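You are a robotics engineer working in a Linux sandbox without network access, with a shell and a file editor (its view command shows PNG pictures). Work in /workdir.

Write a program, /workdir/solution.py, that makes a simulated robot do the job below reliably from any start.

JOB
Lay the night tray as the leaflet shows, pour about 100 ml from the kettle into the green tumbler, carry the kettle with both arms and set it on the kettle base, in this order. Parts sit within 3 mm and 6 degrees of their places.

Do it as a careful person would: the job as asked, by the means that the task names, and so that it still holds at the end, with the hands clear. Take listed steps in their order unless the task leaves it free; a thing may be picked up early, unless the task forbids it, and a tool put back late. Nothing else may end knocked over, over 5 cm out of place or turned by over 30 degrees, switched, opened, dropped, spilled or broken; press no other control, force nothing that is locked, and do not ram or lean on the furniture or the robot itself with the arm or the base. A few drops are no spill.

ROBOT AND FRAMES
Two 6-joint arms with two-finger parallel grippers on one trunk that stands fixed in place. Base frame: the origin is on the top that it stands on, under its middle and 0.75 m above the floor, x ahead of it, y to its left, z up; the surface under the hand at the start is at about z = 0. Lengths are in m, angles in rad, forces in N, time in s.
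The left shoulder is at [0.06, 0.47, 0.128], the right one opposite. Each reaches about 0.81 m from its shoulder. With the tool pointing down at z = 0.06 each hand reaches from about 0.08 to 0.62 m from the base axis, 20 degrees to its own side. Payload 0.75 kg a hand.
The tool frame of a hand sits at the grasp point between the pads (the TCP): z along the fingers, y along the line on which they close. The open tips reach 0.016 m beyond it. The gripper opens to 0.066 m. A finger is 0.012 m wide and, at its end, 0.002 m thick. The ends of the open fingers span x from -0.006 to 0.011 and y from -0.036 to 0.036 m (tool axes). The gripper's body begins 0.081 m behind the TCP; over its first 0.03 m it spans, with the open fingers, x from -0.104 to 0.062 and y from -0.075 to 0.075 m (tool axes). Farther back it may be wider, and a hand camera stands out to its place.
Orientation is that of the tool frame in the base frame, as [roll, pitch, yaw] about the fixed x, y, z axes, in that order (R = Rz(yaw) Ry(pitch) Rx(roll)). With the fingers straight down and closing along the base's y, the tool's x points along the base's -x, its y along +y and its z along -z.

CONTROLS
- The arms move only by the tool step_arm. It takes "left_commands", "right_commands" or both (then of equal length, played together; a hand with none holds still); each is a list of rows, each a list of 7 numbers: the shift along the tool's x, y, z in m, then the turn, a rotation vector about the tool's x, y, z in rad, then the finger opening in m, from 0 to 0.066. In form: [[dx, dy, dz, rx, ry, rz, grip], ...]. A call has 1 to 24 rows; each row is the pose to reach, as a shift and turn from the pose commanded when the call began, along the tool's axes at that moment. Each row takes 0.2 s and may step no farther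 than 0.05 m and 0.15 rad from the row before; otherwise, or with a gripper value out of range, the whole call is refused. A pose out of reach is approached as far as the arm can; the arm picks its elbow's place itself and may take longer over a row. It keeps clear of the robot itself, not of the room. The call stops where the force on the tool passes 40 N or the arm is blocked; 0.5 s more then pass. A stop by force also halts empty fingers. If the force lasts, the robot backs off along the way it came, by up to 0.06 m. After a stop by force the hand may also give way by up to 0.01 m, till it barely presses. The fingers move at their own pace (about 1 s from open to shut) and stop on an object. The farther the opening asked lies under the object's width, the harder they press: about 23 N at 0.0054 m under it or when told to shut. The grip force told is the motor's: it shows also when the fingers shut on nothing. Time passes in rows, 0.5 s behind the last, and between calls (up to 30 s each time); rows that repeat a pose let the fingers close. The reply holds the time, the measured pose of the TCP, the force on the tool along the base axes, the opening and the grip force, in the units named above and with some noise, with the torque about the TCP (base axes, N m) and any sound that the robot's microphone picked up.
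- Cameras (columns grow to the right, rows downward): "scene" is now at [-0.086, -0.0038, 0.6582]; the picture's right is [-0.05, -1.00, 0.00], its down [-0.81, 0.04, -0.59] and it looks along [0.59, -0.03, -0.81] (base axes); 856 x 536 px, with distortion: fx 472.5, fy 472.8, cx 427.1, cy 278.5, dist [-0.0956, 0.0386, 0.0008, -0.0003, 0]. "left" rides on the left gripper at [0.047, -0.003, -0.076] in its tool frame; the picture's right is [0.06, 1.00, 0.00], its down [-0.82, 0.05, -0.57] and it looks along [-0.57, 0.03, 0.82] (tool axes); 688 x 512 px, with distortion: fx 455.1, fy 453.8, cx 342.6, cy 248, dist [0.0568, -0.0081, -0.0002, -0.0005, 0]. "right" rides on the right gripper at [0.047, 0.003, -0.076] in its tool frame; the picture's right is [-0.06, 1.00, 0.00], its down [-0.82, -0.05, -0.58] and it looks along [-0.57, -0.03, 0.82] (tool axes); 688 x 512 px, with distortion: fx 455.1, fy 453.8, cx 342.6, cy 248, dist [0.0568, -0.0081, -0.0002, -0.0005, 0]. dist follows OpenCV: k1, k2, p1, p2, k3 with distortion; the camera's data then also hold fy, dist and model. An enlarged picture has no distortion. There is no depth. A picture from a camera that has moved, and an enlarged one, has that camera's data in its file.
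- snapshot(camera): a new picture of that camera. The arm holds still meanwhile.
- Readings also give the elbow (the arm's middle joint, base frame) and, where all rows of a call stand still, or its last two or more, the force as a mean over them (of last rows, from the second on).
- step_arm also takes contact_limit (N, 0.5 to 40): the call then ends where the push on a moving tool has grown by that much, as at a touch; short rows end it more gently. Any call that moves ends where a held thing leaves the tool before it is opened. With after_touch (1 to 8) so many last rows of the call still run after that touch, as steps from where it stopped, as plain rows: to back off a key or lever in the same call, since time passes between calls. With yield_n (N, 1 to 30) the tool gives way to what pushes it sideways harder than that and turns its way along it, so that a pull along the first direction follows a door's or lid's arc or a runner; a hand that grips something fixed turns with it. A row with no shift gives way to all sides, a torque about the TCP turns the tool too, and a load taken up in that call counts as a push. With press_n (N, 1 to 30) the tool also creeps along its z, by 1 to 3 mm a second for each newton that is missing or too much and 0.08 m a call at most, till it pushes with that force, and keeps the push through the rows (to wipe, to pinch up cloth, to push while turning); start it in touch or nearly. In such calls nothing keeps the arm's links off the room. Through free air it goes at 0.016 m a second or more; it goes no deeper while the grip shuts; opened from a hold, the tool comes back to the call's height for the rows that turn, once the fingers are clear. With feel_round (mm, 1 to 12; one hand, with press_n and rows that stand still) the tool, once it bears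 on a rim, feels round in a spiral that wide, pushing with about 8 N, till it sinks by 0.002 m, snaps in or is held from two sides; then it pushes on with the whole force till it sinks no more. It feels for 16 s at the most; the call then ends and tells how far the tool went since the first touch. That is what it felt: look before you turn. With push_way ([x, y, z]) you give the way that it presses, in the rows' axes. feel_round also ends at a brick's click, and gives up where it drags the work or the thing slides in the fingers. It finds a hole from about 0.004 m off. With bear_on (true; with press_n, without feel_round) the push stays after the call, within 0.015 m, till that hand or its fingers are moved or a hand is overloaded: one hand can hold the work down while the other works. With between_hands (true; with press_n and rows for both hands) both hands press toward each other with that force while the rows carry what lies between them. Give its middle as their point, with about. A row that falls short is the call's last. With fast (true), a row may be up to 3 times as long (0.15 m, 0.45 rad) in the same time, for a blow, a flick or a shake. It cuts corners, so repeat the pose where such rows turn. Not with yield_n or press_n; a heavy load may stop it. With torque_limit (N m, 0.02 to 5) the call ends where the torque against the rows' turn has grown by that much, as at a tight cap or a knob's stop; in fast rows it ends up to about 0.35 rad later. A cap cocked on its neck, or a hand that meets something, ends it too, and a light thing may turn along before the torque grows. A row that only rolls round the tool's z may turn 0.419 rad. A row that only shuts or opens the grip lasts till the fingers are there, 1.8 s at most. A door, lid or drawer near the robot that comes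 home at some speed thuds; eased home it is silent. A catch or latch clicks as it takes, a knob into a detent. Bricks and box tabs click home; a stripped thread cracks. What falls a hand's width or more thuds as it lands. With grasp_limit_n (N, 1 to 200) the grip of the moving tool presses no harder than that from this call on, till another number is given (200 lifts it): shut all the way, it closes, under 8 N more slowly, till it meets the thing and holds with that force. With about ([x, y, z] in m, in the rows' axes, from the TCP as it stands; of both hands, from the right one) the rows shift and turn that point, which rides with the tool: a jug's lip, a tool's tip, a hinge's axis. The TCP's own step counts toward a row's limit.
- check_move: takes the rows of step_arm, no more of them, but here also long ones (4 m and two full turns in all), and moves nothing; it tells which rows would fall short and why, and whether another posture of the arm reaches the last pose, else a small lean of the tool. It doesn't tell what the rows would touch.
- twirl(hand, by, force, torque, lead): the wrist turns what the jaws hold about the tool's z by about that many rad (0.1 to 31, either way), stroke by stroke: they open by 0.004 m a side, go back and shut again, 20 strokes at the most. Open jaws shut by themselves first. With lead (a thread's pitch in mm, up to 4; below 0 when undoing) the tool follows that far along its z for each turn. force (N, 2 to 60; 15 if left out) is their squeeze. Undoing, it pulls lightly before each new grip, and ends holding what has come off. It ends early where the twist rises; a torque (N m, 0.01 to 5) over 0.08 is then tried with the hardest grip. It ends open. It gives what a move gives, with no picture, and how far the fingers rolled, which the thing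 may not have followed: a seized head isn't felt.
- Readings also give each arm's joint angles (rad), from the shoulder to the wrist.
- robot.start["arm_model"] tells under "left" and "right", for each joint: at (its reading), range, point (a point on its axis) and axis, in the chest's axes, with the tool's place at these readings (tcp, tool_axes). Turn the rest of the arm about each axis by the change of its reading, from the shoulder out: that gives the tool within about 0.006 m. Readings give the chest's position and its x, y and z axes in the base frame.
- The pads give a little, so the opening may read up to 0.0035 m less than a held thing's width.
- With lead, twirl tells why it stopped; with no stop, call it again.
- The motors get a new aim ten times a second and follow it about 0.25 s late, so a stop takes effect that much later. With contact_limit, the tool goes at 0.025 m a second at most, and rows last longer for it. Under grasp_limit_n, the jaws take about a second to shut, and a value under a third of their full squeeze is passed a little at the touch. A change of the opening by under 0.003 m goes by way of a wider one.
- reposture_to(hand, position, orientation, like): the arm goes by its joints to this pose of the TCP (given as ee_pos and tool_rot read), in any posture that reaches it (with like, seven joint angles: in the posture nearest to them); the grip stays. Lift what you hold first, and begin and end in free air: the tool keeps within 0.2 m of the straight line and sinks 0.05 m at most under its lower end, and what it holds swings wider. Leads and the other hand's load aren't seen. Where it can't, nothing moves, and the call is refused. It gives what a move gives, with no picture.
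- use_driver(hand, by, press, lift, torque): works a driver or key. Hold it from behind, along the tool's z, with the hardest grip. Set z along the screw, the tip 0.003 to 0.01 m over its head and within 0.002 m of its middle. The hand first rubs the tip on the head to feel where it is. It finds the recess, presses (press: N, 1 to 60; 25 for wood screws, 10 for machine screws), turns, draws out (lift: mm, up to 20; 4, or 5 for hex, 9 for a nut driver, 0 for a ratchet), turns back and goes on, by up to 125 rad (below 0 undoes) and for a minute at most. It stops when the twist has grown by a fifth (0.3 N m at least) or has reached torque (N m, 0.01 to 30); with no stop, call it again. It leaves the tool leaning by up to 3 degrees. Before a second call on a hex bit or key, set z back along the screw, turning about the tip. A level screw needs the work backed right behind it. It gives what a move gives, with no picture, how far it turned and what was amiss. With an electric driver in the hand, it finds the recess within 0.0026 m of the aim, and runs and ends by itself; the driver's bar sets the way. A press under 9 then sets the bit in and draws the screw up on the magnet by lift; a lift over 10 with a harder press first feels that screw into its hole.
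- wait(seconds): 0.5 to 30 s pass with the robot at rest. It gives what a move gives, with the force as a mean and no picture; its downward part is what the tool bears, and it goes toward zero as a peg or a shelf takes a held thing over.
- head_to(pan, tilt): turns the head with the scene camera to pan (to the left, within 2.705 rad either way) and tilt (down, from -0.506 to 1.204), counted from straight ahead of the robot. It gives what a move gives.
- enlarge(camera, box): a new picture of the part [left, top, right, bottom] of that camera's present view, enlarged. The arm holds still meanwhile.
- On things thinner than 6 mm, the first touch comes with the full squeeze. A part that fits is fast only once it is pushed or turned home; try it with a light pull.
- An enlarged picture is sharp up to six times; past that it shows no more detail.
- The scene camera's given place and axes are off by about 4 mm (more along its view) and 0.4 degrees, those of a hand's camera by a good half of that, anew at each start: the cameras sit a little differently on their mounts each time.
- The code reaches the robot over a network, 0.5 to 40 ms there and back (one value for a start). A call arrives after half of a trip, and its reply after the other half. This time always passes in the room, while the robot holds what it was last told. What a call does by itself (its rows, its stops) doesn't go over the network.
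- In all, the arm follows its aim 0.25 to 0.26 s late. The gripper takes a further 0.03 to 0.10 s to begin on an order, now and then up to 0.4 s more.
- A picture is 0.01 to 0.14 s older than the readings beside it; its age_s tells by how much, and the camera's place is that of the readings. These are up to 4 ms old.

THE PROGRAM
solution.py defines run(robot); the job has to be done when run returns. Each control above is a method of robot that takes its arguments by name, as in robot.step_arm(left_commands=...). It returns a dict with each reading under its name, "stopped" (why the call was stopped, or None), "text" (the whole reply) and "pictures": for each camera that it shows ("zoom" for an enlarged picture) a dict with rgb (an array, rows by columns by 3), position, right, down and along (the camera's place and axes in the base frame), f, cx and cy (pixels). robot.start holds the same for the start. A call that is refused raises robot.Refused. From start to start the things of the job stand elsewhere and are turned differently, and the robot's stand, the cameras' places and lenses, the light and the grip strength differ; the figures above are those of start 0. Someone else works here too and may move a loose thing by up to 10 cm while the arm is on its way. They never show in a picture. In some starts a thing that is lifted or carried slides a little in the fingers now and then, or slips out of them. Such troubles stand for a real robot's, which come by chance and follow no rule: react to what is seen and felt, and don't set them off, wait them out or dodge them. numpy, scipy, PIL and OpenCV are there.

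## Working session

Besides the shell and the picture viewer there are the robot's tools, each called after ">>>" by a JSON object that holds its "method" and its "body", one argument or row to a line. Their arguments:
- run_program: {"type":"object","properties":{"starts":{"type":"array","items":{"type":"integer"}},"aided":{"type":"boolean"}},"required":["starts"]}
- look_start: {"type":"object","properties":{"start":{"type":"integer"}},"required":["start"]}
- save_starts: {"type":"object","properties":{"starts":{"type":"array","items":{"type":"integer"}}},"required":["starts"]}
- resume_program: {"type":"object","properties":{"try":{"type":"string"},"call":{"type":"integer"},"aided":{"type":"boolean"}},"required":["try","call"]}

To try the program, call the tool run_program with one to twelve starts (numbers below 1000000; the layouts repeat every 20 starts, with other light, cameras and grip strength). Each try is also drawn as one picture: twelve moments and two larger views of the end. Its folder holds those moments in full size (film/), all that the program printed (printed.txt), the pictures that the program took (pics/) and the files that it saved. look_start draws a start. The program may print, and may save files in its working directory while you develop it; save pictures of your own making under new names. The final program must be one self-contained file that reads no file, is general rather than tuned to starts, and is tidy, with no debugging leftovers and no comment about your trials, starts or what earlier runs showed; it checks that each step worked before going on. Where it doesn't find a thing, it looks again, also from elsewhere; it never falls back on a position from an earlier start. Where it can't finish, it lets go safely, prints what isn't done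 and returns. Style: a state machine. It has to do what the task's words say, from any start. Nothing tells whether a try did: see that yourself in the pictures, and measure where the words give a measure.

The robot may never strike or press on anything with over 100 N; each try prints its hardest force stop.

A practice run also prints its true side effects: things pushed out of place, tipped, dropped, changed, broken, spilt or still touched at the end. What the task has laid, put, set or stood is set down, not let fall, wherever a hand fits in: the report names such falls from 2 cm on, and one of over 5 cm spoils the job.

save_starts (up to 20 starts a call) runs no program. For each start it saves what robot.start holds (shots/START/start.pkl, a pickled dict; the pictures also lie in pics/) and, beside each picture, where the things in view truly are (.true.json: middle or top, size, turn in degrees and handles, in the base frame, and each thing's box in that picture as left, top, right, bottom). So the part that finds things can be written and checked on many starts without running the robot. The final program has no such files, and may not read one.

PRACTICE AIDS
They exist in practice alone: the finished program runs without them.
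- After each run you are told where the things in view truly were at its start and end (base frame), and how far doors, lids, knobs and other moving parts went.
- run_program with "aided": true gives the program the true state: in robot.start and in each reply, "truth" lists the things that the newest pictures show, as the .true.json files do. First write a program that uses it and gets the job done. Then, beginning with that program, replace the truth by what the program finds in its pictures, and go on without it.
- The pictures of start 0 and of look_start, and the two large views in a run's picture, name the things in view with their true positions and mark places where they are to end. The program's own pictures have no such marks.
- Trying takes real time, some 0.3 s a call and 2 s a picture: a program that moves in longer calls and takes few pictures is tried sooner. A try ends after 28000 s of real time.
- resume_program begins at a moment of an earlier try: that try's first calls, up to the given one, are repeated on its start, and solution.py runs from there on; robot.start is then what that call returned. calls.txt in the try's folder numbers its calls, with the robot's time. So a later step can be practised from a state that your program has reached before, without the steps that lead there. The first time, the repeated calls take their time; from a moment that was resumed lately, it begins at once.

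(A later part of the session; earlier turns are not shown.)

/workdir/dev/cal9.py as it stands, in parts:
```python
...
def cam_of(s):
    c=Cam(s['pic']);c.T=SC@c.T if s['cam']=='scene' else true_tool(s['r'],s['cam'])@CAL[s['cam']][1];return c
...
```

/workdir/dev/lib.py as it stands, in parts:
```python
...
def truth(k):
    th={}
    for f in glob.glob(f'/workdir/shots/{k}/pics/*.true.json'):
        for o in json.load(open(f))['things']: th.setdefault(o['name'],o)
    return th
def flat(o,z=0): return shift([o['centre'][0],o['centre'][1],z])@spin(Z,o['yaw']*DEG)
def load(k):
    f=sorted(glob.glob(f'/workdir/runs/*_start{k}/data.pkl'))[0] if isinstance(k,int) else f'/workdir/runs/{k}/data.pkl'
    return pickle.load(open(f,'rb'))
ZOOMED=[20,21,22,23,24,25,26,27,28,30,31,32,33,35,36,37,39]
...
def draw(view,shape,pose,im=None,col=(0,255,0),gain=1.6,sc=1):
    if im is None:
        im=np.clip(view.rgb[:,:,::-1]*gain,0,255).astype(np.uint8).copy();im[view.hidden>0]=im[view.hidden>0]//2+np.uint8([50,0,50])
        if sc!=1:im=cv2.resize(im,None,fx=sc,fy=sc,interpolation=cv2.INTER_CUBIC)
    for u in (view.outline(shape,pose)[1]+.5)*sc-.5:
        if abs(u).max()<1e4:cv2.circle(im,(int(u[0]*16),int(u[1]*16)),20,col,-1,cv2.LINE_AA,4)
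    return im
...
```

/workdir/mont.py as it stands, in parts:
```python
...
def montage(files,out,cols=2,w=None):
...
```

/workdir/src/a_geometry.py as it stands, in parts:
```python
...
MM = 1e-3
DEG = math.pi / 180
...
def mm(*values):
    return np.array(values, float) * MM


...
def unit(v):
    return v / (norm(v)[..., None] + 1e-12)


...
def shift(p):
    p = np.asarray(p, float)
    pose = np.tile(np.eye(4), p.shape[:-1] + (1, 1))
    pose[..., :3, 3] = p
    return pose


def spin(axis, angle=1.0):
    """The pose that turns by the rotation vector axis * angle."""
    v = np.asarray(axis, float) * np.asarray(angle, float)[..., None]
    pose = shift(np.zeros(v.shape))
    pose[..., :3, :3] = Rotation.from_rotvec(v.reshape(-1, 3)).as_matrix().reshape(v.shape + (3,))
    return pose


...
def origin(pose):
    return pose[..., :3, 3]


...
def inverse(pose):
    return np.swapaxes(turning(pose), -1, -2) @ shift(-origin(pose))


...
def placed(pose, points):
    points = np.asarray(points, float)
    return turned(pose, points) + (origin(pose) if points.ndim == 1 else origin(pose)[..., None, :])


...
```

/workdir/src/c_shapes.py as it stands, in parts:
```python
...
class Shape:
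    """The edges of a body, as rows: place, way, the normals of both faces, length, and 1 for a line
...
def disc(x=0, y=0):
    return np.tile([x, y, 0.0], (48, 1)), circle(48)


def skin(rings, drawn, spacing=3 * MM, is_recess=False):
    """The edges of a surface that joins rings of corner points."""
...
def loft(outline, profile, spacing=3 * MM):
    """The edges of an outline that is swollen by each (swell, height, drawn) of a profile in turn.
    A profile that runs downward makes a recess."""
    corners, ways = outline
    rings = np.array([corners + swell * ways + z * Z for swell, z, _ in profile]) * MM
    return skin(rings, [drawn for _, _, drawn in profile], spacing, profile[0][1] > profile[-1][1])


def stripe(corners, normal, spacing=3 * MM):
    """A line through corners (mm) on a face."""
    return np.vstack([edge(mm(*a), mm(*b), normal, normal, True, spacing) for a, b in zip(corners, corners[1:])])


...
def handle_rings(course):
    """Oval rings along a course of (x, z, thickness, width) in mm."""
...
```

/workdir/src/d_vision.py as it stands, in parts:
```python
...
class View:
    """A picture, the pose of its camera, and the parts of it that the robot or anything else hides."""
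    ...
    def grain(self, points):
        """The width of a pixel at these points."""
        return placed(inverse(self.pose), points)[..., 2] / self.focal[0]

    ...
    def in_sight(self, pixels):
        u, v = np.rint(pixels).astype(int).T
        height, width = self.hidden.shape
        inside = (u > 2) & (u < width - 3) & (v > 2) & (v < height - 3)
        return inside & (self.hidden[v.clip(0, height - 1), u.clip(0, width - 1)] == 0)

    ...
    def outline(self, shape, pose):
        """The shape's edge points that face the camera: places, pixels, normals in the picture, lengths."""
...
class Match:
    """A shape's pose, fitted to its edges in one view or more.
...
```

View /workdir/v/a.png

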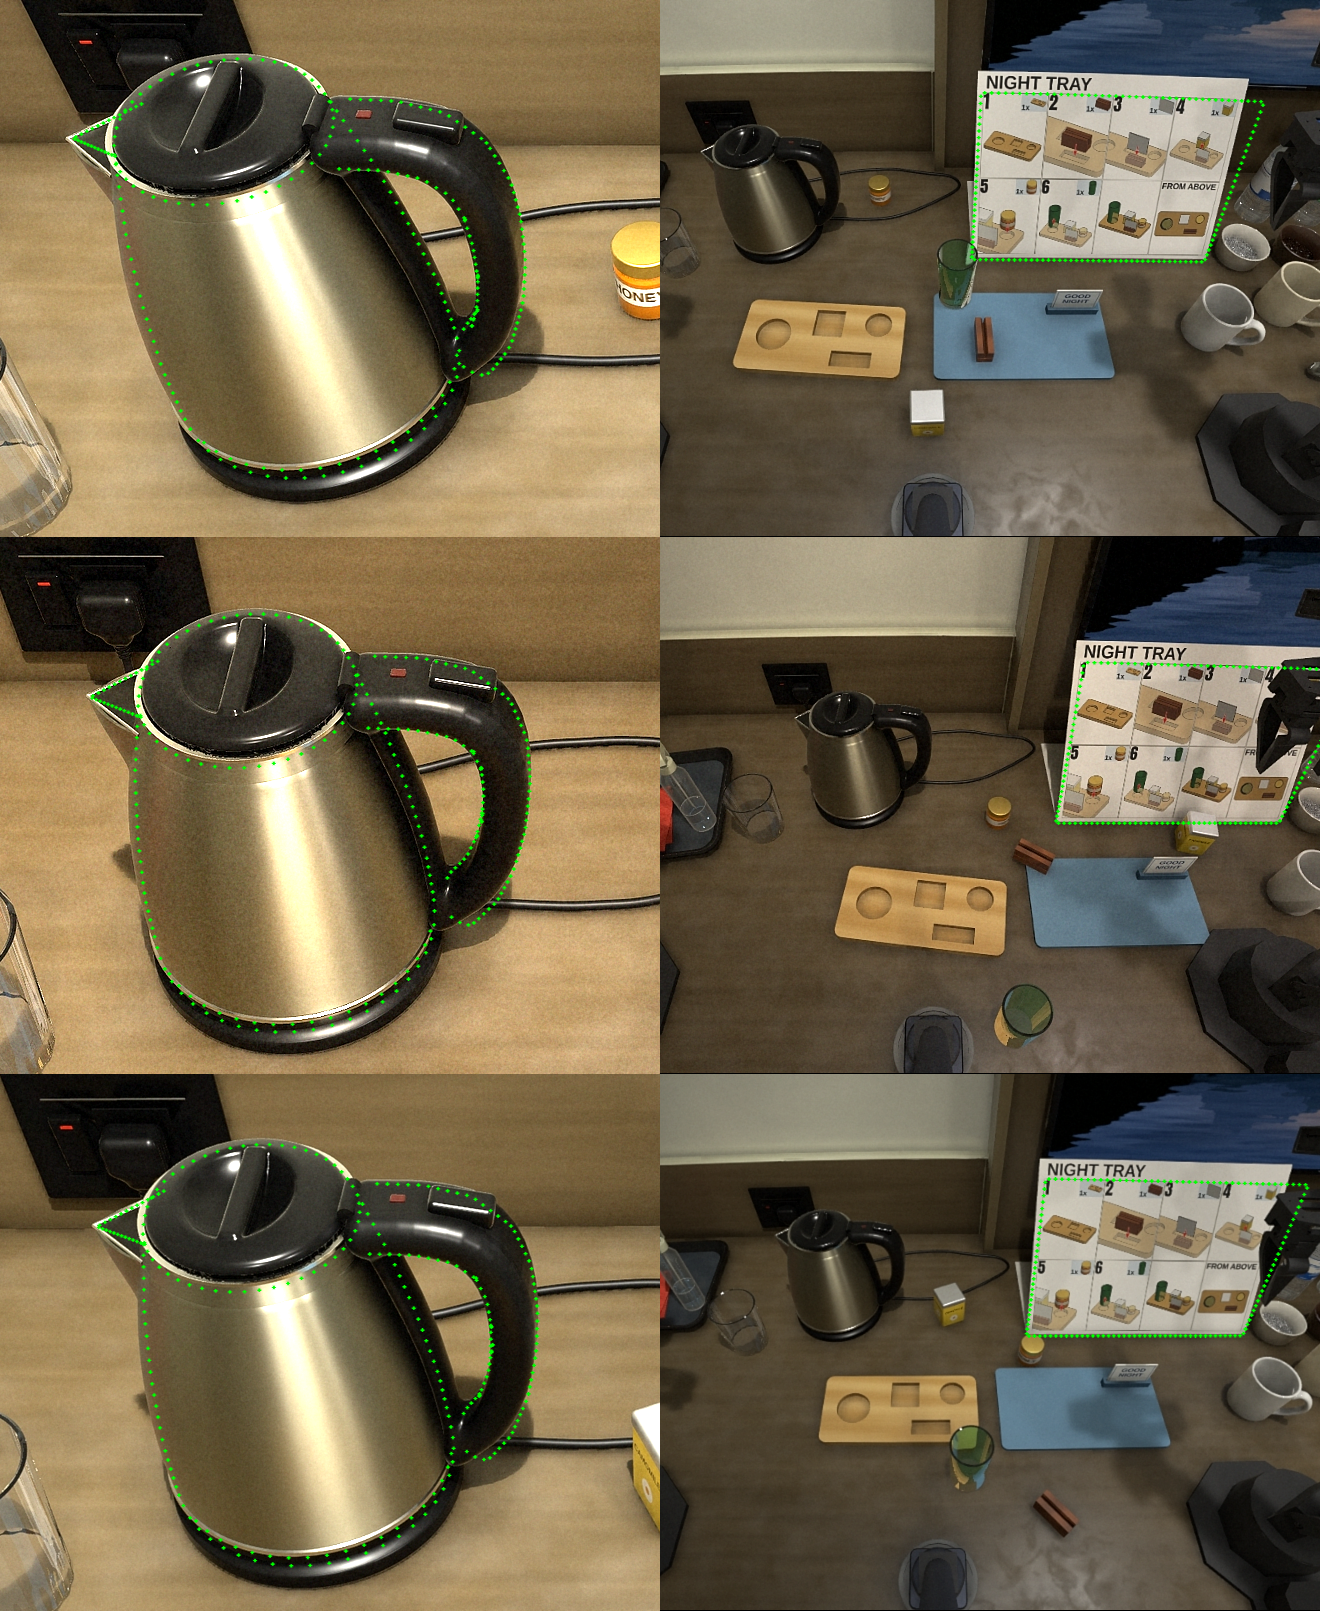

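```bash
cd /workdir && cat > dev/t5.py <<'E'
from lib import *
O=pickle.load(open('dev/t1.pkl','rb'))
def kettle(p):
    w=[(p[0],17,0),(p[0],p[1],1),(p[2],60,0),(p[3],100,0),(p[4],140,0),(p[5],175,0),(p[6],p[7],0),(p[6]-1,p[7]+1,0)]
    lid=loft(disc(),[(p[8],p[9]-1,0),(p[8],p[9],1)])
    lid=lid[lid[:,13]>0]
    c=np.array(HANDLE_COURSE,float);c[:,0]+=np.interp(np.arange(10),[0,3,6,9],p[10:14]);c[:,1]+=np.interp(np.arange(10),[0,3,6,9],p[14:18])
    c[:,2]+=np.interp(np.arange(10),[0,4,9],p[18:21]);c[:,3]+=np.interp(np.arange(10),[0,4,9],p[21:24])
    kettle.c=c
    return Shape(loft(disc(),w,8*MM),lid,skin(handle_rings(c),[0]*10,5*MM)[16:-16],stripe([(-50,-p[26],p[27]),(p[24],0,p[25]),(-50,p[26],p[27])],Z),
       loft(disc(),[(p[28],0,0),(p[28],p[29],0),(p[28]-4,15,0)],8*MM)[lambda_sel] if 0 else np.zeros((0,14)))
p=np.array([78,29,77.5,73,65,56,52,189,48,193]+[0]*14+[-78,182,19,187,83,10],float)
data=[]
for k in ZOOMED[::2]:
    D=load(k);T=dict(truth(k%20));T.update({o['name']:o for o in D['shots'][0]['truth']});S={s['tag']:s for s in D['shots']}
    v=View(S['kettle']['pic']);v.pose=O[k]['C']@v.pose
    data.append([v,shift([T['kettle base']['centre'][0]+.0005,T['kettle base']['centre'][1],0])@spin(Z,-93*DEG)])
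def score(p,keep=False):
    sh=kettle(p);q=[]
    for d in data:
        m=Match(sh,d[1],[d[0]],([.001,.001,.0001],[.001,.001,.002]),(.003,.002) if keep else(.002,));q.append(m.quality)
        if keep:d[1]=m.pose
    return np.mean(q)
for st in(2,2,1,1,1,.5,.5):
    score(p,True);b=score(p)
    for i in range(28):
        for s in(st,-st):
            t=p.copy();t[i]+=s;q=score(t)
            if q>b+3e-4:p,b=t,q;break
    print(st,round(b,3))
print(p);sh=kettle(p);print(kettle.c);print([origin(d[1]) for d in data])
montage([draw(v,sh,P,gain=2.5)[:,100:760] for v,P in data[:4]],'v/a.png',2,None)
E
time python dev/t5.py
cat > dev/t6.py <<'E'
from lib import *
O=pickle.load(open('dev/t1.pkl','rb'))
def leaf(p):return Shape(stripe([(-210,p[0],p[3]),(210,p[0],p[3]),(210,p[1],p[2]),(-210,p[1],p[2]),(-210,p[0],p[3])],unit(mm(0,-265,130)),10*MM))
data=[]
for k in ZOOMED:
    D=load(k);T={o['name']:o for o in D['shots'][0]['truth']};v=View(D['shots'][0]['pic']);v.pose=O[k]['C']@v.pose;data.append((v,flat(T['night tray leaflet'])))
p=np.array([-96,38,265,0.])
def score(p):
    sh=leaf(p);return np.mean([Match(sh,P,[v],(.001,.002),(.006,.003)).quality for v,P in data])
for st in(4,2,2,1,1):
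    b=score(p)
    for i in range(2):
        for s in(st,-st):
            t=p.copy();t[i]+=s;q=score(t)
            if q>b+3e-4:p,b=t,q;break
    print(p,b)
E
python dev/t6.py
```

```text
2 0.46
2 0.491
1 0.523
1 0.544
1 0.545
0.5 0.566
0.5 0.574
[ 80.   27.   78.5  74.5  66.   55.5  51.5 193.   49.5 195.    4.5  -2.    0.   -1.5   1.    0.5  -2.5   4.    3.5  -1.   -1.    0.    1.   -1.  -78.  178.   18.5 187.
  83.   10. ]
[[ 60.5    190.      23.5     40.    ]
 [ 82.3333 189.8333  22.375   40.25  ]
 [100.1667 184.6667  23.25    38.5   ]
 [112.     171.5     23.125   36.75  ]
 [118.6667 151.5     22.      37.    ]
 [120.3333 128.5     22.      36.6   ]
 [119.     102.5     22.      36.2   ]
 [113.5     79.6667  22.      35.8   ]
 [105.      59.8333  22.      35.4   ]
 [ 93.5     46.      22.      35.    ]]
[array([0.4829, 0.2863, 0.0001]), array([0.4833, 0.1855, 0.0001]), array([0.4842, 0.2851, 0.0001]), array([0.4833, 0.2354, 0.0002]), array([0.4837, 0.2358, 0.0001]), array([ 0.483 ,  0.1863, -0.    ]), array([0.4844, 0.1838, 0.    ]), array([ 0.4321,  0.1378, -0.    ]), array([0.4837, 0.2354, 0.    ])]
[-96.  42. 265.   0.] 0.5511490800424623
[-98.  44. 265.   0.] 0.7437818096638242
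[-98.  44. 265.   0.] 0.7437818096638242
[-98.  45. 265.   0.] 0.7561449341867993
[-98.  45. 265.   0.] 0.7561449341867993
real	0m38.925s
user	0m38.656s
sys	0m0.259s
```

View /workdir/v/a.png

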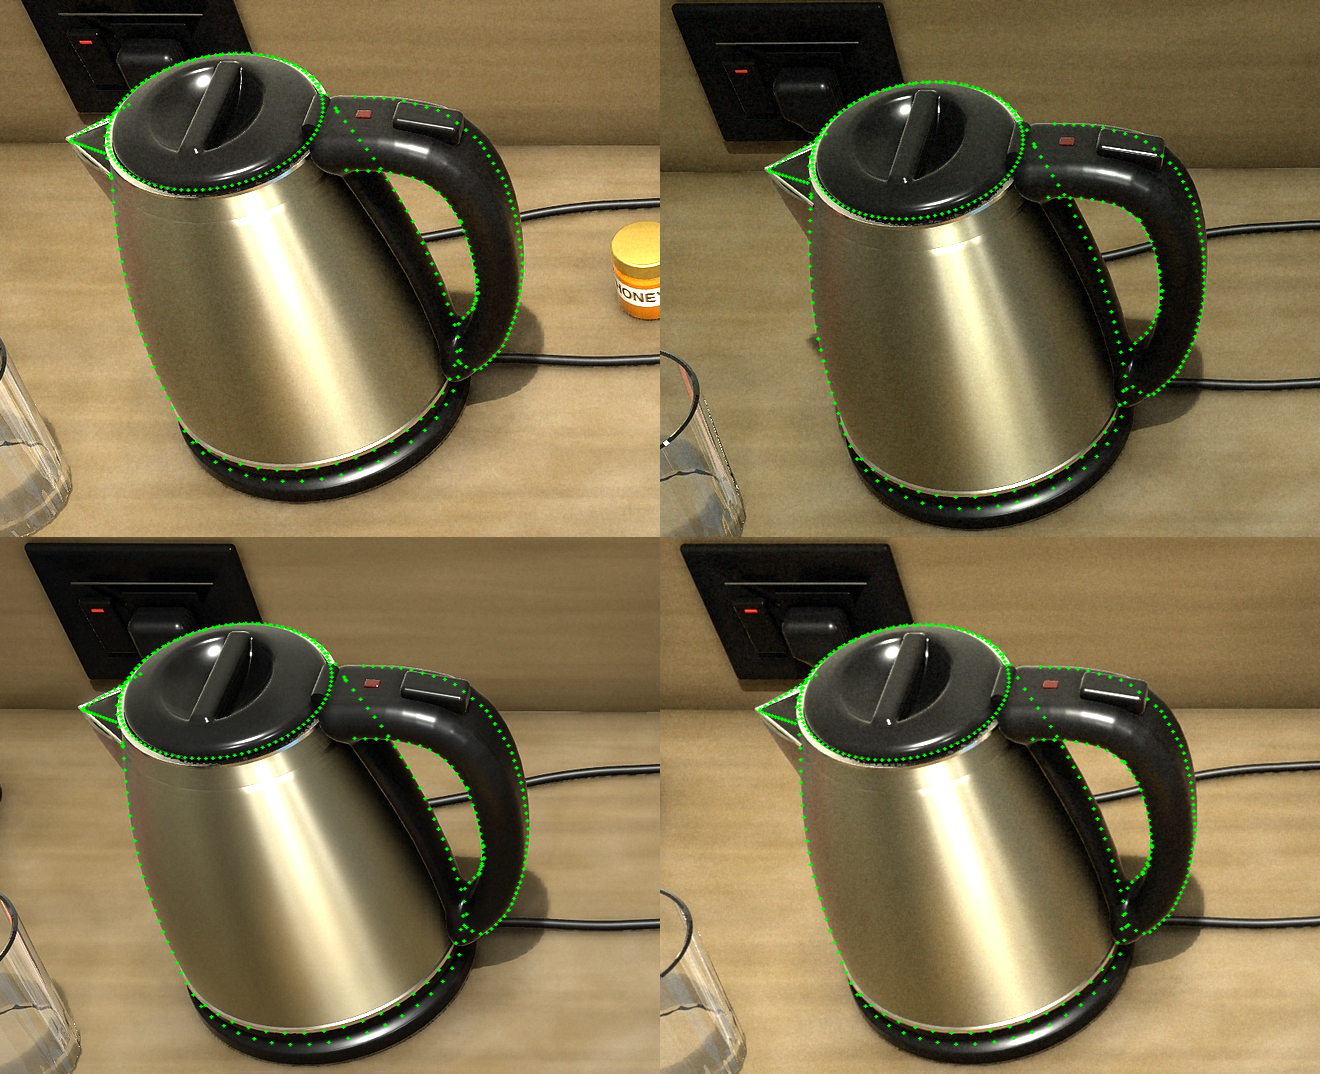

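```bash
cd /workdir && cat dev/cal9.py | head -40; python - <<'E'
import sys;sys.path.insert(0,'dev')
from lib import *
D=load('006_start9');print(type(D),D.keys() if isinstance(D,dict) else len(D))
S=D['shots'];print([(i,s['tag'],s['cam']) for i,s in enumerate(S)]);print(S[20].keys())
D=load('009_start9');print([(i,s['tag'],s['cam']) for i,s in enumerate(D['shots'])])
E
```

```text
from vis import *
from scipy.optimize import least_squares
_O=[o for o in pickle.load(open('/workdir/dev/cal.pkl','rb')) if o['qual']>.8 and o['run']=='004_start9']
T0=pose(rz(-math.pi/2),[.26,.16,0]);CAL={}
for h in SG:
    S=[o for o in _O if o['h']==h]
    Xs=np.array([inv(o['Tr'])@o['C'] for o in S]);X0=pose(Rot.from_matrix(Xs[:,:3,:3]).mean().as_matrix(),Xs[:,:3,3].mean(0))
    def res(x):
        r=[]
        for o in S:
            d=twist(x[12:])@fk(h,o['q']+x[:6])@twist(x[6:12])@X0@inv(o['Ct']);r.append(np.r_[app(d,T0[:3,3])-T0[:3,3],rvec(d[:3,:3])*.2])
        return np.r_[np.ravel(r)/.0003,x[:6]/.05,x[6:9]/.003,x[9:12]/.005,x[12:]/.005]
    x=least_squares(res,np.zeros(18)).x;CAL[h]=(x,twist(x[6:12])@X0)
def true_tool(r,h):
    x=CAL[h][0];q=q_of(h,r[h+'_joint angles']);return twist(x[12:])@fk(h,q+x[:6])
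SC=T0@inv(T0@twist(np.array([3.8436,2.8796,-5.5033,3.3912,-0.7878,0.848])*1e-3))
def cam_of(s):
    c=Cam(s['pic']);c.T=SC@c.T if s['cam']=='scene' else true_tool(s['r'],s['cam'])@CAL[s['cam']][1];return c
def ortho(c,T,xr,yr,res,gain=2,grid=.01):
    X,Y=np.meshgrid(np.arange(xr[0],xr[1],res),np.arange(yr[1],yr[0],-res))
    uv=c.proj(app(T,np.stack([X,Y,X*0],-1))).astype(np.float32)
    im=np.clip(cv2.remap(c.rgb,uv[...,0],uv[...,1],cv2.INTER_CUBIC)[:,:,::-1]*float(gain),0,255).astype(np.uint8).copy();ov=im.copy()
    for k in range(int(np.ceil(xr[0]/grid)),int(xr[1]/grid)+1):
        u=int((k*grid-xr[0])/res);cv2.line(ov,(u,0),(u,9999),(0,0,255) if k==0 else (255,255,0),1)
        if k%2==0:cv2.putText(im,'%d'%round(k*grid*1e3),(u-8,12),0,.4,(0,255,255),1);cv2.putText(ov,'%d'%round(k*grid*1e3),(u-8,12),0,.4,(0,255,255),1)
    for k in range(int(np.ceil(yr[0]/grid)),int(yr[1]/grid)+1):
        v=int((yr[1]-k*grid)/res);cv2.line(ov,(0,v),(9999,v),(0,0,255) if k==0 else (255,255,0),1)
        if k%2==0:cv2.putText(im,'%d'%round(k*grid*1e3),(0,v+4),0,.4,(0,255,255),1);cv2.putText(ov,'%d'%round(k*grid*1e3),(0,v+4),0,.4,(0,255,255),1)
    return cv2.addWeighted(im,.7,ov,.3,0)
def plane(u,v,o=(0,0,0)): return pose(np.array([u,v,np.cross(u,v)],float).T,o)
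<class 'dict'> dict_keys(['log', 'shots', 'start'])
[(0, 'all', 'scene'), (1, 'all', 'scene'), (2, 'all', 'scene'), (3, 'all', 'scene'), (4, 'kettle', 'scene'), (5, 'kettle', 'scene'), (6, 'kettle', 'scene'), (7, 'grip', 'scene'), (8, 'grip', 'scene'), (9, 'grip', 'scene'), (10, 'grip', 'scene'), (11, 'grip', 'scene'), (12, 'grip', 'scene'), (13, 'grip', 'scene'), (14, 'grip', 'scene'), (15, 'grip', 'scene'), (16, 'finger', 'right'), (17, 'finger', 'right'), (18, 'finger', 'right'), (19, 'finger', 'right'), (20, 'near', 'right'), (21, 'near', 'right'), (22, 'near', 'right'), (23, 'near', 'right'), (24, 'near', 'right'), (25, 'near', 'right'), (26, 'near', 'right'), (27, 'near', 'right'), (28, 'near', 'left'), (29, 'near', 'left'), (30, 'near', 'left'), (31, 'near', 'left'), (32, 'near', 'left'), (33, 'near', 'left'), (34, 'near', 'left')]
dict_keys(['tag', 'cam', 'pic', 'r', 'truth', 'cmd'])
[(0, 'all', 'scene'), (1, 'hover', 'left'), (2, 'around', 'left'), (3, 'held', 'left'), (4, 'lifted', 'left'), (5, 'over', 'left'), (6, 'over', 'scene'), (7, 'dip', 'scene'), (8, 'side', 'scene'), (9, 'right', 'scene'), (10, 'seat', 'scene'), (11, 'seat', 'left'), (12, 'done', 'scene'), (13, 'all', 'scene'), (14, 'k', 'scene'), (15, 't22', 'scene'), (16, 't24', 'scene'), (17, 't26', 'scene'), (18, 't28', 'scene'), (19, 't30', 'scene'), (20, 't32', 'scene'), (21, 't34', 'scene'), (22, 't36', 'scene'), (23, 't38', 'scene'), (24, 't40', 'scene'), (25, 't42', 'scene'), (26, 't44', 'scene'), (27, 't46', 'scene'), (28, 't48', 'scene'), (29, 't50', 'scene'), (30, 't52', 'scene'), (31, 't54', 'scene'), (32, 't56', 'scene'), (33, 't58', 'scene'), (34, 't60', 'scene'), (35, 't62', 'scene'), (36, 't64', 'scene'), (37, 't66', 'scene'), (38, 't68', 'scene'), (39, 't70', 'scene'), (40, 't72', 'scene'),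 (41, 'w', 'scene'), (42, 'w', 'scene'), (43, 'w', 'scene'), (44, 'w', 'scene'), (45, 'w', 'scene'), (46, 'w', 'scene')]
```

```bash
cd /workdir && python - <<'E'
import sys;sys.path.insert(0,'dev')
import pickle,cal9,numpy as np
D=pickle.load(open('runs/006_start9/data.pkl','rb'))
pickle.dump({i:cal9.cam_of(s).T for i,s in enumerate(D['shots'])},open('dev/cam006.pkl','wb'))
E
cat > dev/t5.py <<'E'
from lib import *
O=pickle.load(open('dev/t1.pkl','rb'))
def kettle(p):
    w=[(p[0],p[1]-.5,0),(p[0],p[1],1),(p[2],60,0),(p[3],100,0),(p[4],140,0),(p[5],175,0),(p[6],p[7],0),(p[6]-1,p[7]+1,0)]
    lid=loft(disc(),[(p[8],p[9]-1,0),(p[8],p[9],1)],8*MM)
    lid=lid[lid[:,13]>0]
    c=np.array(HANDLE_COURSE,float);c[:,0]+=np.interp(np.arange(10),[0,3,6,9],p[10:14]);c[:,1]+=np.interp(np.arange(10),[0,3,6,9],p[14:18])
    c[:,2]+=np.interp(np.arange(10),[0,4,9],p[18:21]);c[:,3]+=np.interp(np.arange(10),[0,4,9],p[21:24])
    kettle.c=c;W=loft(disc(),w,8*MM)[48:];W=W[(W[:,0]<.04)|(W[:,2]<.03)|(W[:,2]>.185)]
    return Shape(W,lid,skin(handle_rings(c),[0]*10,5*MM)[16:-16],stripe([(-50,-p[26],p[27]),(p[24],0,p[25]),(-50,p[26],p[27])],Z))
p=np.array([78,29,77.5,73,65,55.5,51.5,190,48,192,4,-2,0,-1.5,1,.5,-2.5,4,3.5,-1,-1,0,1,-1,-78,180,19,187],float)
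data=[]
for k in ZOOMED[::2]:
    D=load(k);T=dict(truth(k%20));T.update({o['name']:o for o in D['shots'][0]['truth']});S={s['tag']:s for s in D['shots']}
    v=View(S['kettle']['pic']);v.pose=O[k]['C']@v.pose
    data.append([v,shift([T['kettle base']['centre'][0]+.0005,T['kettle base']['centre'][1],0])@spin(Z,-93*DEG)])
D=load('006_start9');C=pickle.load(open('dev/cam006.pkl','rb'));K=shift([.4835,.285,0])@spin(Z,-93*DEG);hand=[]
for i in range(20,35):
    v=View(D['shots'][i]['pic']);v.pose=C[i];px=v.outline(KETTLE_SHAPE,K)[1]
    if v.in_sight(px).mean()>.3 and v.grain(origin(K)+.1*Z)>0:hand.append([v,K]);print(i,v.in_sight(px).mean())
def score(p,keep=False):
    sh=kettle(p);q=[]
    for d in data+hand:
        m=Match(sh,d[1],[d[0]],([.001,.001,.0001],[.001,.001,.002]) if any(d is x for x in data) else (.0003,.001),(.003,.002) if keep else(.002,));q.append(m.quality)
        if keep:d[1]=m.pose
    return np.mean(q[:len(data)])+np.mean(q[len(data):])
for st in(2,2,1,1,1,.5,.5):
    score(p,True);b=score(p)
    for i in range(28):
        for s in(st,-st):
            t=p.copy();t[i]+=s;q=score(t)
            if q>b+5e-4:p,b=t,q;break
    print(st,round(b,3))
print(p);sh=kettle(p);print(kettle.c);print([origin(d[1]) for d in data+hand])
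montage([draw(v,sh,P,gain=2.5)[:512,20:680] for v,P in (data[:1]+hand)[:6]],'v/a.png',2,None)
E
time python dev/t5.py
```

```text
23 0.37280701754385964
26 1.0
27 1.0
28 1.0
29 1.0
30 1.0
31 1.0
2 0.942
2 0.985
1 1.045
1 1.06
1 1.062
0.5 1.07
0.5 1.075
[ 79.   27.   78.5  75.   66.5  56.5  51.5 194.   48.  195.    4.   -2.   -1.   -2.    1.5   1.   -3.5   6.    3.5   0.   -1.5   0.    0.5  -5.  -77.5 180.   19.  187. ]
[[ 60.     190.5     23.5     40.    ]
 [ 82.     190.3333  22.625   40.125 ]
 [100.     185.1667  23.75    38.25  ]
 [112.     172.      23.875   36.375 ]
 [118.3333 151.5     23.      36.5   ]
 [119.6667 128.      22.7     35.4   ]
 [118.     101.5     22.4     34.3   ]
 [112.6667  79.6667  22.1     33.2   ]
 [104.3333  60.8333  21.8     32.1   ]
 [ 93.      48.      21.5     31.    ]]
[array([ 0.4821,  0.2858, -0.0001]), array([0.4824, 0.1848, 0.    ]), array([ 0.4834,  0.2847, -0.    ]), array([0.4826, 0.2349, 0.    ]), array([0.4827, 0.2351, 0.    ]), array([ 0.482 ,  0.1856, -0.    ]), array([0.4835, 0.1831, 0.0001]), array([0.431 , 0.1372, 0.    ]), array([ 0.4828,  0.2347, -0.0001]), array([ 0.4835,  0.2844, -0.0013]), array([0.4822, 0.2849, 0.0004]), array([0.4825, 0.2858, 0.0005]), array([0.4836, 0.2841, 0.0001]), array([ 0.4848,  0.2843, -0.0005]), array([ 0.4837,  0.2843, -0.0002]), array([0.4825, 0.2833, 0.001 ])]
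real	0m58.257s
user	0m49.322s
sys	0m0.377s
```

View /workdir/v/a.png

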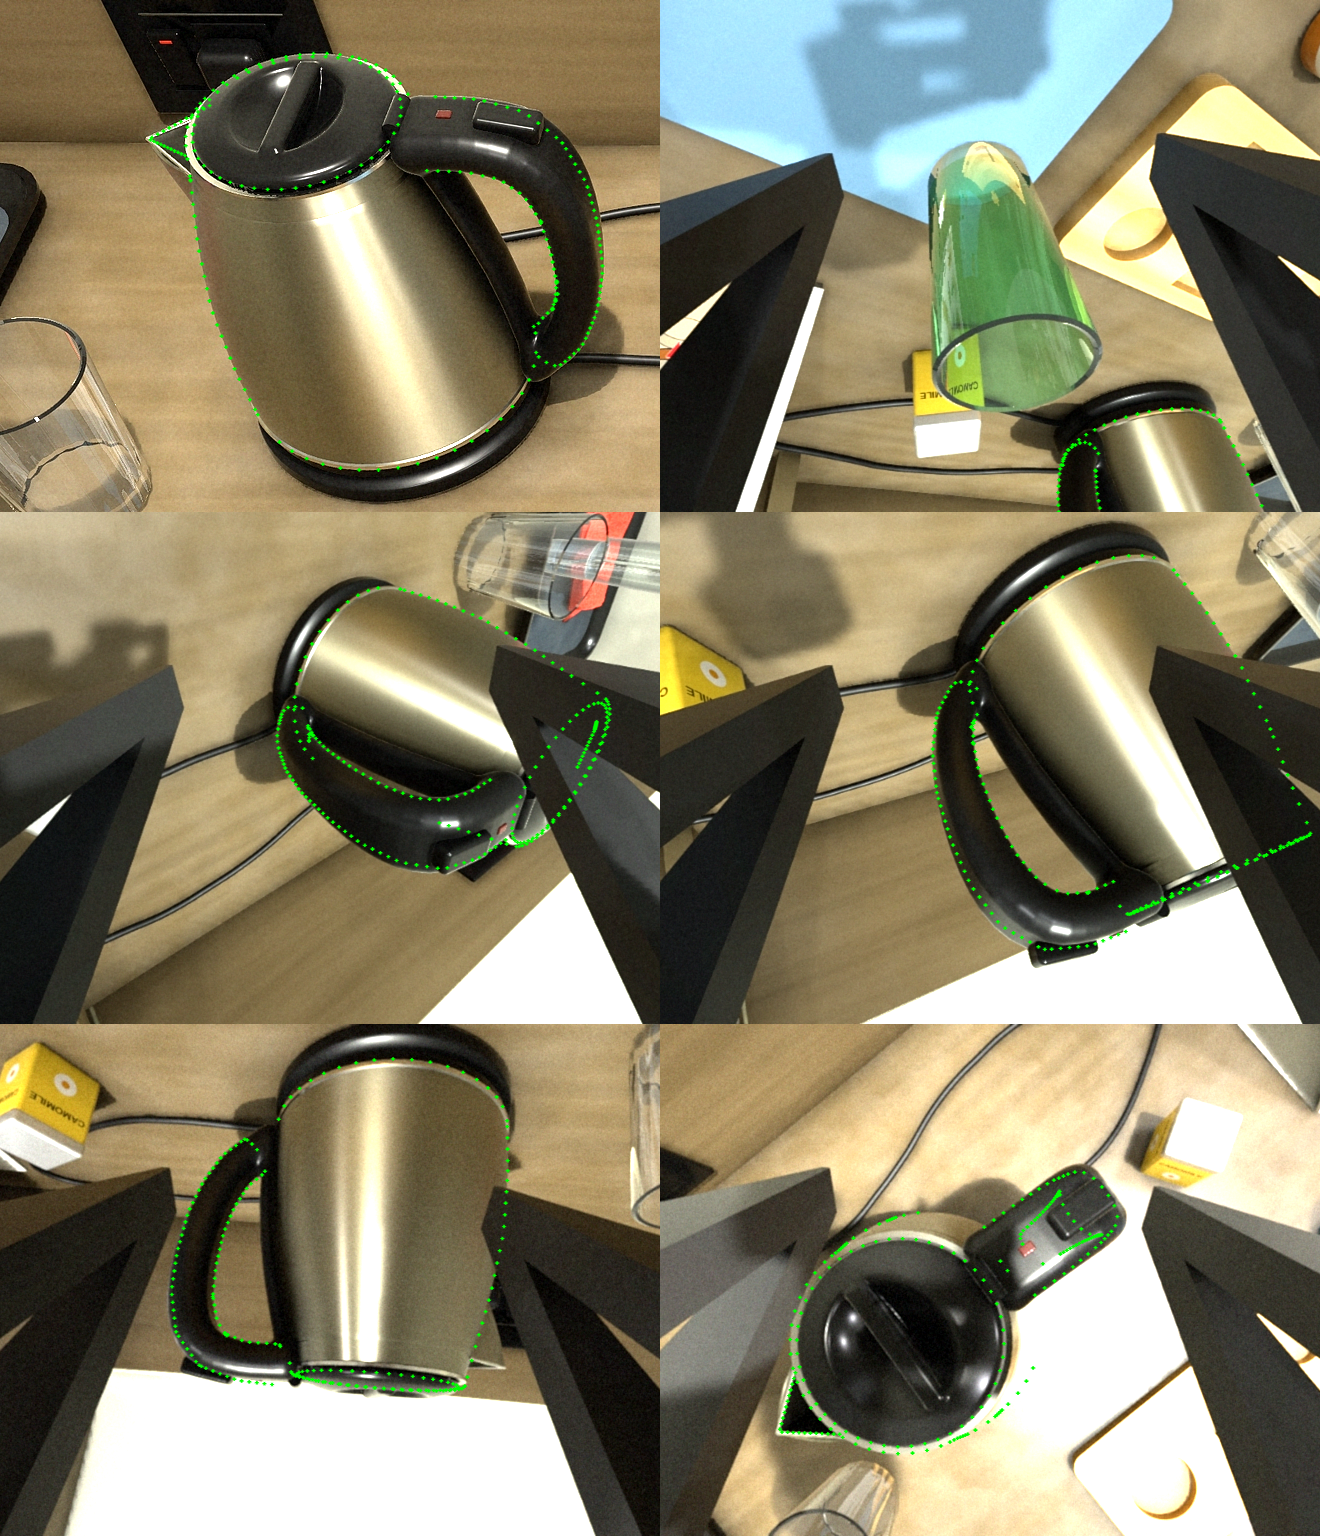

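```bash
cd /workdir && sed -i 's/^p=np.array(.*/p=np.array([78,27,78,74,66,57,54,186,49.5,189,4,-2,-1,-2,0,-1,-3.5,5,3.5,0,-1.5,0,0,-4,-77.5,180,19,183],float)/; s/for st in(2,2,1,1,1,.5,.5)/for st in(1,1,1,.5,.5,.5)/' dev/t5.py && python dev/t5.py | tail -16 | head -14
```

```text
1 0.99
0.5 1.005
0.5 1.012
0.5 1.017
[ 79.   26.   78.5  75.   66.   57.5  54.  188.5  50.  189.    4.5  -2.   -1.   -2.    1.   -1.   -5.    5.    3.5   0.   -1.5   1.   -1.5  -5.  -77.5 179.   22.  180.5]
[[ 60.5    190.      23.5     41.    ]
 [ 82.3333 189.3333  22.625   40.375 ]
 [100.1667 183.6667  23.75    37.75  ]
 [112.     170.      23.875   35.125 ]
 [118.3333 149.6667  23.      34.5   ]
 [119.6667 126.3333  22.7     33.8   ]
 [118.     100.      22.4     33.1   ]
 [112.6667  78.3333  22.1     32.4   ]
 [104.3333  59.6667  21.8     31.7   ]
```

```bash
cd /workdir && df -h . | tail -1; du -sh runs; ls runs/009_start9 runs/009_start9/pics | head -30; head -5 runs/009_start9/calls.txt; python - <<'E'
import sys;sys.path.insert(0,'dev')
from lib import *
D=load(20);print([ (s['pic']['along'],s['pic']['cx']) for s in D['shots'][:3]]);print(D['shots'][1]['pic'].keys())
for k in range(20):
    T=truth(k);b=T.get('night board');c=T.get('good night card')
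    if b and c:print(k,(placed(inverse(flat(b)),np.array(c['centre']))*1e3).round(),c['yaw'],b['yaw'],c['tilt'],'tray',T['bamboo night tray']['centre'],T['bamboo night tray']['yaw'],'K',T['kettle base']['centre'][:2])
print({n:(o['centre'],o['size']) for n,o in truth(0).items() if n not in('kettle',)})
E
```

```text
/dev/vda        252G  2.4G   79G   3% /
854M	runs
runs/009_start9:
calls.txt
data.pkl
film
film.png
pics
printed.txt
solution.py

runs/009_start9/pics:
000_left.json
000_left.png
000_right.json
000_right.png
000_scene.json
000_scene.png
004_scene.json
004_scene.png
011_left.json
011_left.png
014_left.json
014_left.png
017_left.json
017_left.png
021_left.json
021_left.png
032_left.json
032_left.png
033_zoom.json
033_zoom.png
1 1.5 s reposture_to
2 2.5 s reposture_to
3 3.6 s head_to
4 3.7 s snapshot
5 6.8 s step_arm
[(array([ 0.5832,  0.0008, -0.8123]), 427.1), (array([ 0.5832,  0.0008, -0.8123]), 880.3), (array([ 0.5832,  0.0008, -0.8123]), 143.1)]
dict_keys(['position', 'right', 'down', 'along', 'f', 'cx', 'cy', 'age_s', 'rgb'])
2 [85. 40. 38.] -90.0 -90.0 0 tray [0.261, 0.071, 0.008] -98.0 K [0.483, 0.185]
3 [85. 40. 38.] -90.0 -90.0 0 tray [0.265, 0.066, 0.008] -92.0 K [0.483, 0.185]
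12 [85. 40. 38.] -90.0 -90.0 0 tray [0.26, 0.06, 0.008] -90.0 K [0.483, 0.185]
15 [85. 40. 38.] -90.0 -90.0 0 tray [0.249, 0.075, 0.008] -85.0 K [0.483, 0.185]
16 [85. 40. 38.] -90.0 -90.0 0 tray [0.19, 0.01, 0.008] -82.0 K [0.434, 0.135]Traceback (most recent call last):
  File "<stdin>", line 7, in <module>
KeyError: 'size'
```

```bash
cd /workdir && python - <<'E'
import sys;sys.path.insert(0,'dev')
from lib import *
import os
def full(k):
    T=dict(truth(k))
    if k+20 in ZOOMED:T.update({o['name']:o for o in load(k+20)['shots'][0]['truth']})
    return T
for k in range(20):
    T=full(k);f=lambda n:(tuple(int(x*1e3) for x in T[n]['centre']),int(T[n].get('yaw',0)),T[n].get('tilt')) if n in T else None
    print(k,*[f(n) for n in('bamboo night tray','card holder','good night card','camomile tin','mini honey jar','green tumbler')],f('kettle base')[0][:2],f('night tray leaflet'),'board' if 'night board' in T else '')
print({n:(o['centre'],o.get('size')) for n,o in full(0).items()})
E
```

```text
0 ((254, 171, 8), -93, 0) ((246, -75, 23), 1, 0) ((305, -220, 38), -90, 0) ((130, 8, 31), -178, 0) ((560, 103, 23), 165, 0) ((333, -34, 63), -134, 0) (483, 285) ((512, -275, 133), -90, 0) board
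1 ((223, 114, 8), -87, 0) ((225, -270, 23), -90, 0) ((305, -270, 38), -90, 0) ((273, -153, 39), 100, 0) ((366, -284, 23), -135, 0) ((105, -55, 27), 80, 88) (483, 235) ((512, -325, 133), -90, 0) board
2 ((261, 71, 8), -98, 0) ((292, -219, 23), 8, 0) ((305, -320, 38), -90, 0) ((167, -136, 35), -139, 10) ((427, -95, 23), -15, 0) ((287, -131, 63), 178, 0) (483, 185) ((512, -375, 133), -90, 0) board
3 ((265, 66, 8), -92, 0) ((370, -342, 15), -104, 0) ((305, -320, 38), -90, 0) ((228, -210, 39), 144, 0) ((171, -140, 26), -167, 14) ((296, -121, 63), 175, 0) (483, 185) ((526, -373, 133), -89, 0) board
4 ((257, 171, 8), -90, 0) ((221, -118, 23), -8, 0) ((305, -220, 38), -90, 0) ((372, -206, 34), -33, 10) ((129, 4, 23), -88, 0) ((393, 16, 55), 102, 0) (483, 285) ((512, -275, 133), -90, 0) board
5 ((199, 16, 8), -97, 0) ((284, -161, 23), 57, 0) ((255, -370, 38), -90, 0) ((323, -443, 31), 77, 0) ((371, -110, 23), -129, 0) ((31, -108, 55), -106, 0) (433, 135) ((462, -425, 133), -90, 0) board
6 ((264, 123, 8), -89, 0) ((444, -52, 15), -43, 0) ((305, -270, 38), -90, 0) ((201, -128, 39), 162, 0) ((242, -58, 31), -66, 0) ((92, 93, 55), -42, 0) (483, 235) ((512, -325, 133), -90, 0) board
7 ((270, 155, 8), -103, 0) ((225, -220, 23), -90, 0) ((305, -220, 38), -90, 0) ((372, -85, 31), -164, 0) ((363, -185, 25), 66, 10) ((160, -43, 59), 118, 10) (483, 285) ((512, -275, 133), -90, 0) board
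8 ((270, 121, 8), -94, 0) ((362, -389, 15), 20, 0) ((305, -270, 38), -90, 0) ((370, -185, 31), 92, 0) ((240, -129, 31), -85, 0) ((434, -79, 28), -86, 88) (483, 235) ((512, -325, 133), -90, 0) board
9 ((260, 160, 8), -90, 0) ((225, -220, 23), -90, 0) ((305, -220, 38), -90, 0) ((464, 47, 31), 31, 0) ((157, 80, 23), 143, 0) ((304, -26, 63), -169, 0) (483, 285) None 
10 ((170, 76, 8), -109, 0) ((319, -292, 18), -54, 23) ((255, -320, 38), -90, 0) ((322, -188, 31), -82, 0) ((358, -112, 23), -104, 0) ((51, -202, 55), -20, 0) (434, 185) ((462, -377, 133), -90, 0) 
11 ((220, 145, 8), -5, 0) ((172, -123, 20), 174, 10) ((305, -320, 38), -90, 0) ((267, -124, 39), -123, 0) ((153, -194, 23), 107, 0) ((436, -135, 27), -78, 88) (483, 185) ((512, -375, 133), -90, 0) board
12 ((260, 60, 8), -90, 0) ((89, -166, 15), 41, 0) ((305, -320, 38), -90, 0) ((464, -23, 31), 113, 0) ((365, -163, 23), 147, 0) ((152, -45, 55), -1, 0) (483, 185) ((512, -375, 133), -90, 0) board
13 ((269, 76, 8), -87, 0) ((360, -95, 20), -3, 10) ((305, -320, 38), -90, 0) ((126, 0, 31), 162, 0) ((372, -220, 23), -102, 0) ((91, -106, 27), -101, 88) (483, 185) ((512, -375, 133), -90, 0) board
14 ((266, 161, 8), -86, 0) ((225, -220, 23), -90, 0) ((305, -220, 38), -90, 0) ((137, -30, 31), 7, 0) ((468, 87, 23), -161, 0) ((257, -70, 63), 135, 0) (483, 285) ((500, -275, 133), -91, 0) 
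15 ((249, 75, 8), -85, 0) ((82, -202, 15), -90, 0) ((305, -320, 38), -90, 0) ((366, -239, 35), -166, 14) ((161, -96, 23), -110, 0) ((275, -113, 63), -105, 0) (483, 185) ((512, -375, 133), -90, 0) board
16 ((190, 10, 8), -81, 0) ((278, -180, 23), 34, 0) ((255, -370, 38), -90, 0) ((116, -220, 35), 114, 17) ((272, -256, 31), -149, 0) ((374, -144, 55), 30, 0) (433, 135) ((462, -425, 133), -90, 0) board
17 ((260, 160, 8), -90, 0) ((387, -258, 15), -90, 0) ((305, -220, 38), -90, 0) ((101, 15, 31), 152, 0) ((379, -59, 20), 89, 90) ((131, 120, 55), -68, 0) (483, 285) ((512, -275, 133), -90, 0) 
18 ((228, 171, 8), -77, 0) ((201, -62, 23), -86, 0) ((305, -220, 38), -90, 0) ((370, -29, 35), -135, 9) ((109, -32, 23), 33, 0) ((268, -103, 63), 112, 0) (483, 285) None 
19 ((225, 111, 8), -102, 0) ((347, -365, 15), 95, 0) ((305, -270, 38), -90, 0) ((388, -107, 22), 133, 89) ((365, -60, 23), -43, 0) ((265, -90, 63), -90, 0) (483, 235) ((512, -325, 133), -90, 0) 
{'bamboo night tray': ([0.254, 0.171, 0.008], [0.25, 0.12, 0.015]), 'green tumbler': ([0.333, -0.034, 0.063], [0.059, 0.058, 0.11]), 'camomile tin': ([0.13, 0.008, 0.031], [0.045, 0.045, 0.062]), 'mini honey jar': ([0.56, 0.103, 0.023], [0.04, 0.04, 0.045]), 'card holder': ([0.246, -0.075, 0.023], [0.06, 0.024, 0.03]), 'good night card': ([0.305, -0.22, 0.038], [0.07, 0.002, 0.06]), 'kettle': ([0.482, 0.258, 0.108], [0.211, 0.156, 0.185]), 'kettle base': ([0.483, 0.285, 0.012], [0.166, 0.166, 0.024]), 'kettle lid': ([0.484, 0.286, 0.192], None), 'kettle switch': ([0.478, 0.184, 0.197], None), 'mug': ([0.3, -0.585, 0.043], [0.108, 0.074, 0.085]), 'lid': ([0.535, -0.62, 0.21], [0.032, 0.032, 0.013]), 'sugar pot': ([0.425, -0.545, 0.021], [0.084, 0.082, 0.042]), 'still water bottle': ([0.535, -0.62, 0.107], [0.064, 0.064, 0.213]), 'glass':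 ([0.405, 0.444, 0.05], [0.08, 0.078, 0.1]), 'night tray leaflet': ([0.512, -0.275, 0.133], [0.42, 0.193, 0.265]), 'night board': ([0.265, -0.135, 0.011], [0.27, 0.15, 0.022]), 'teaspoon': ([0.2, -0.645, 0.007], [0.14, 0.029, 0.014])}
```

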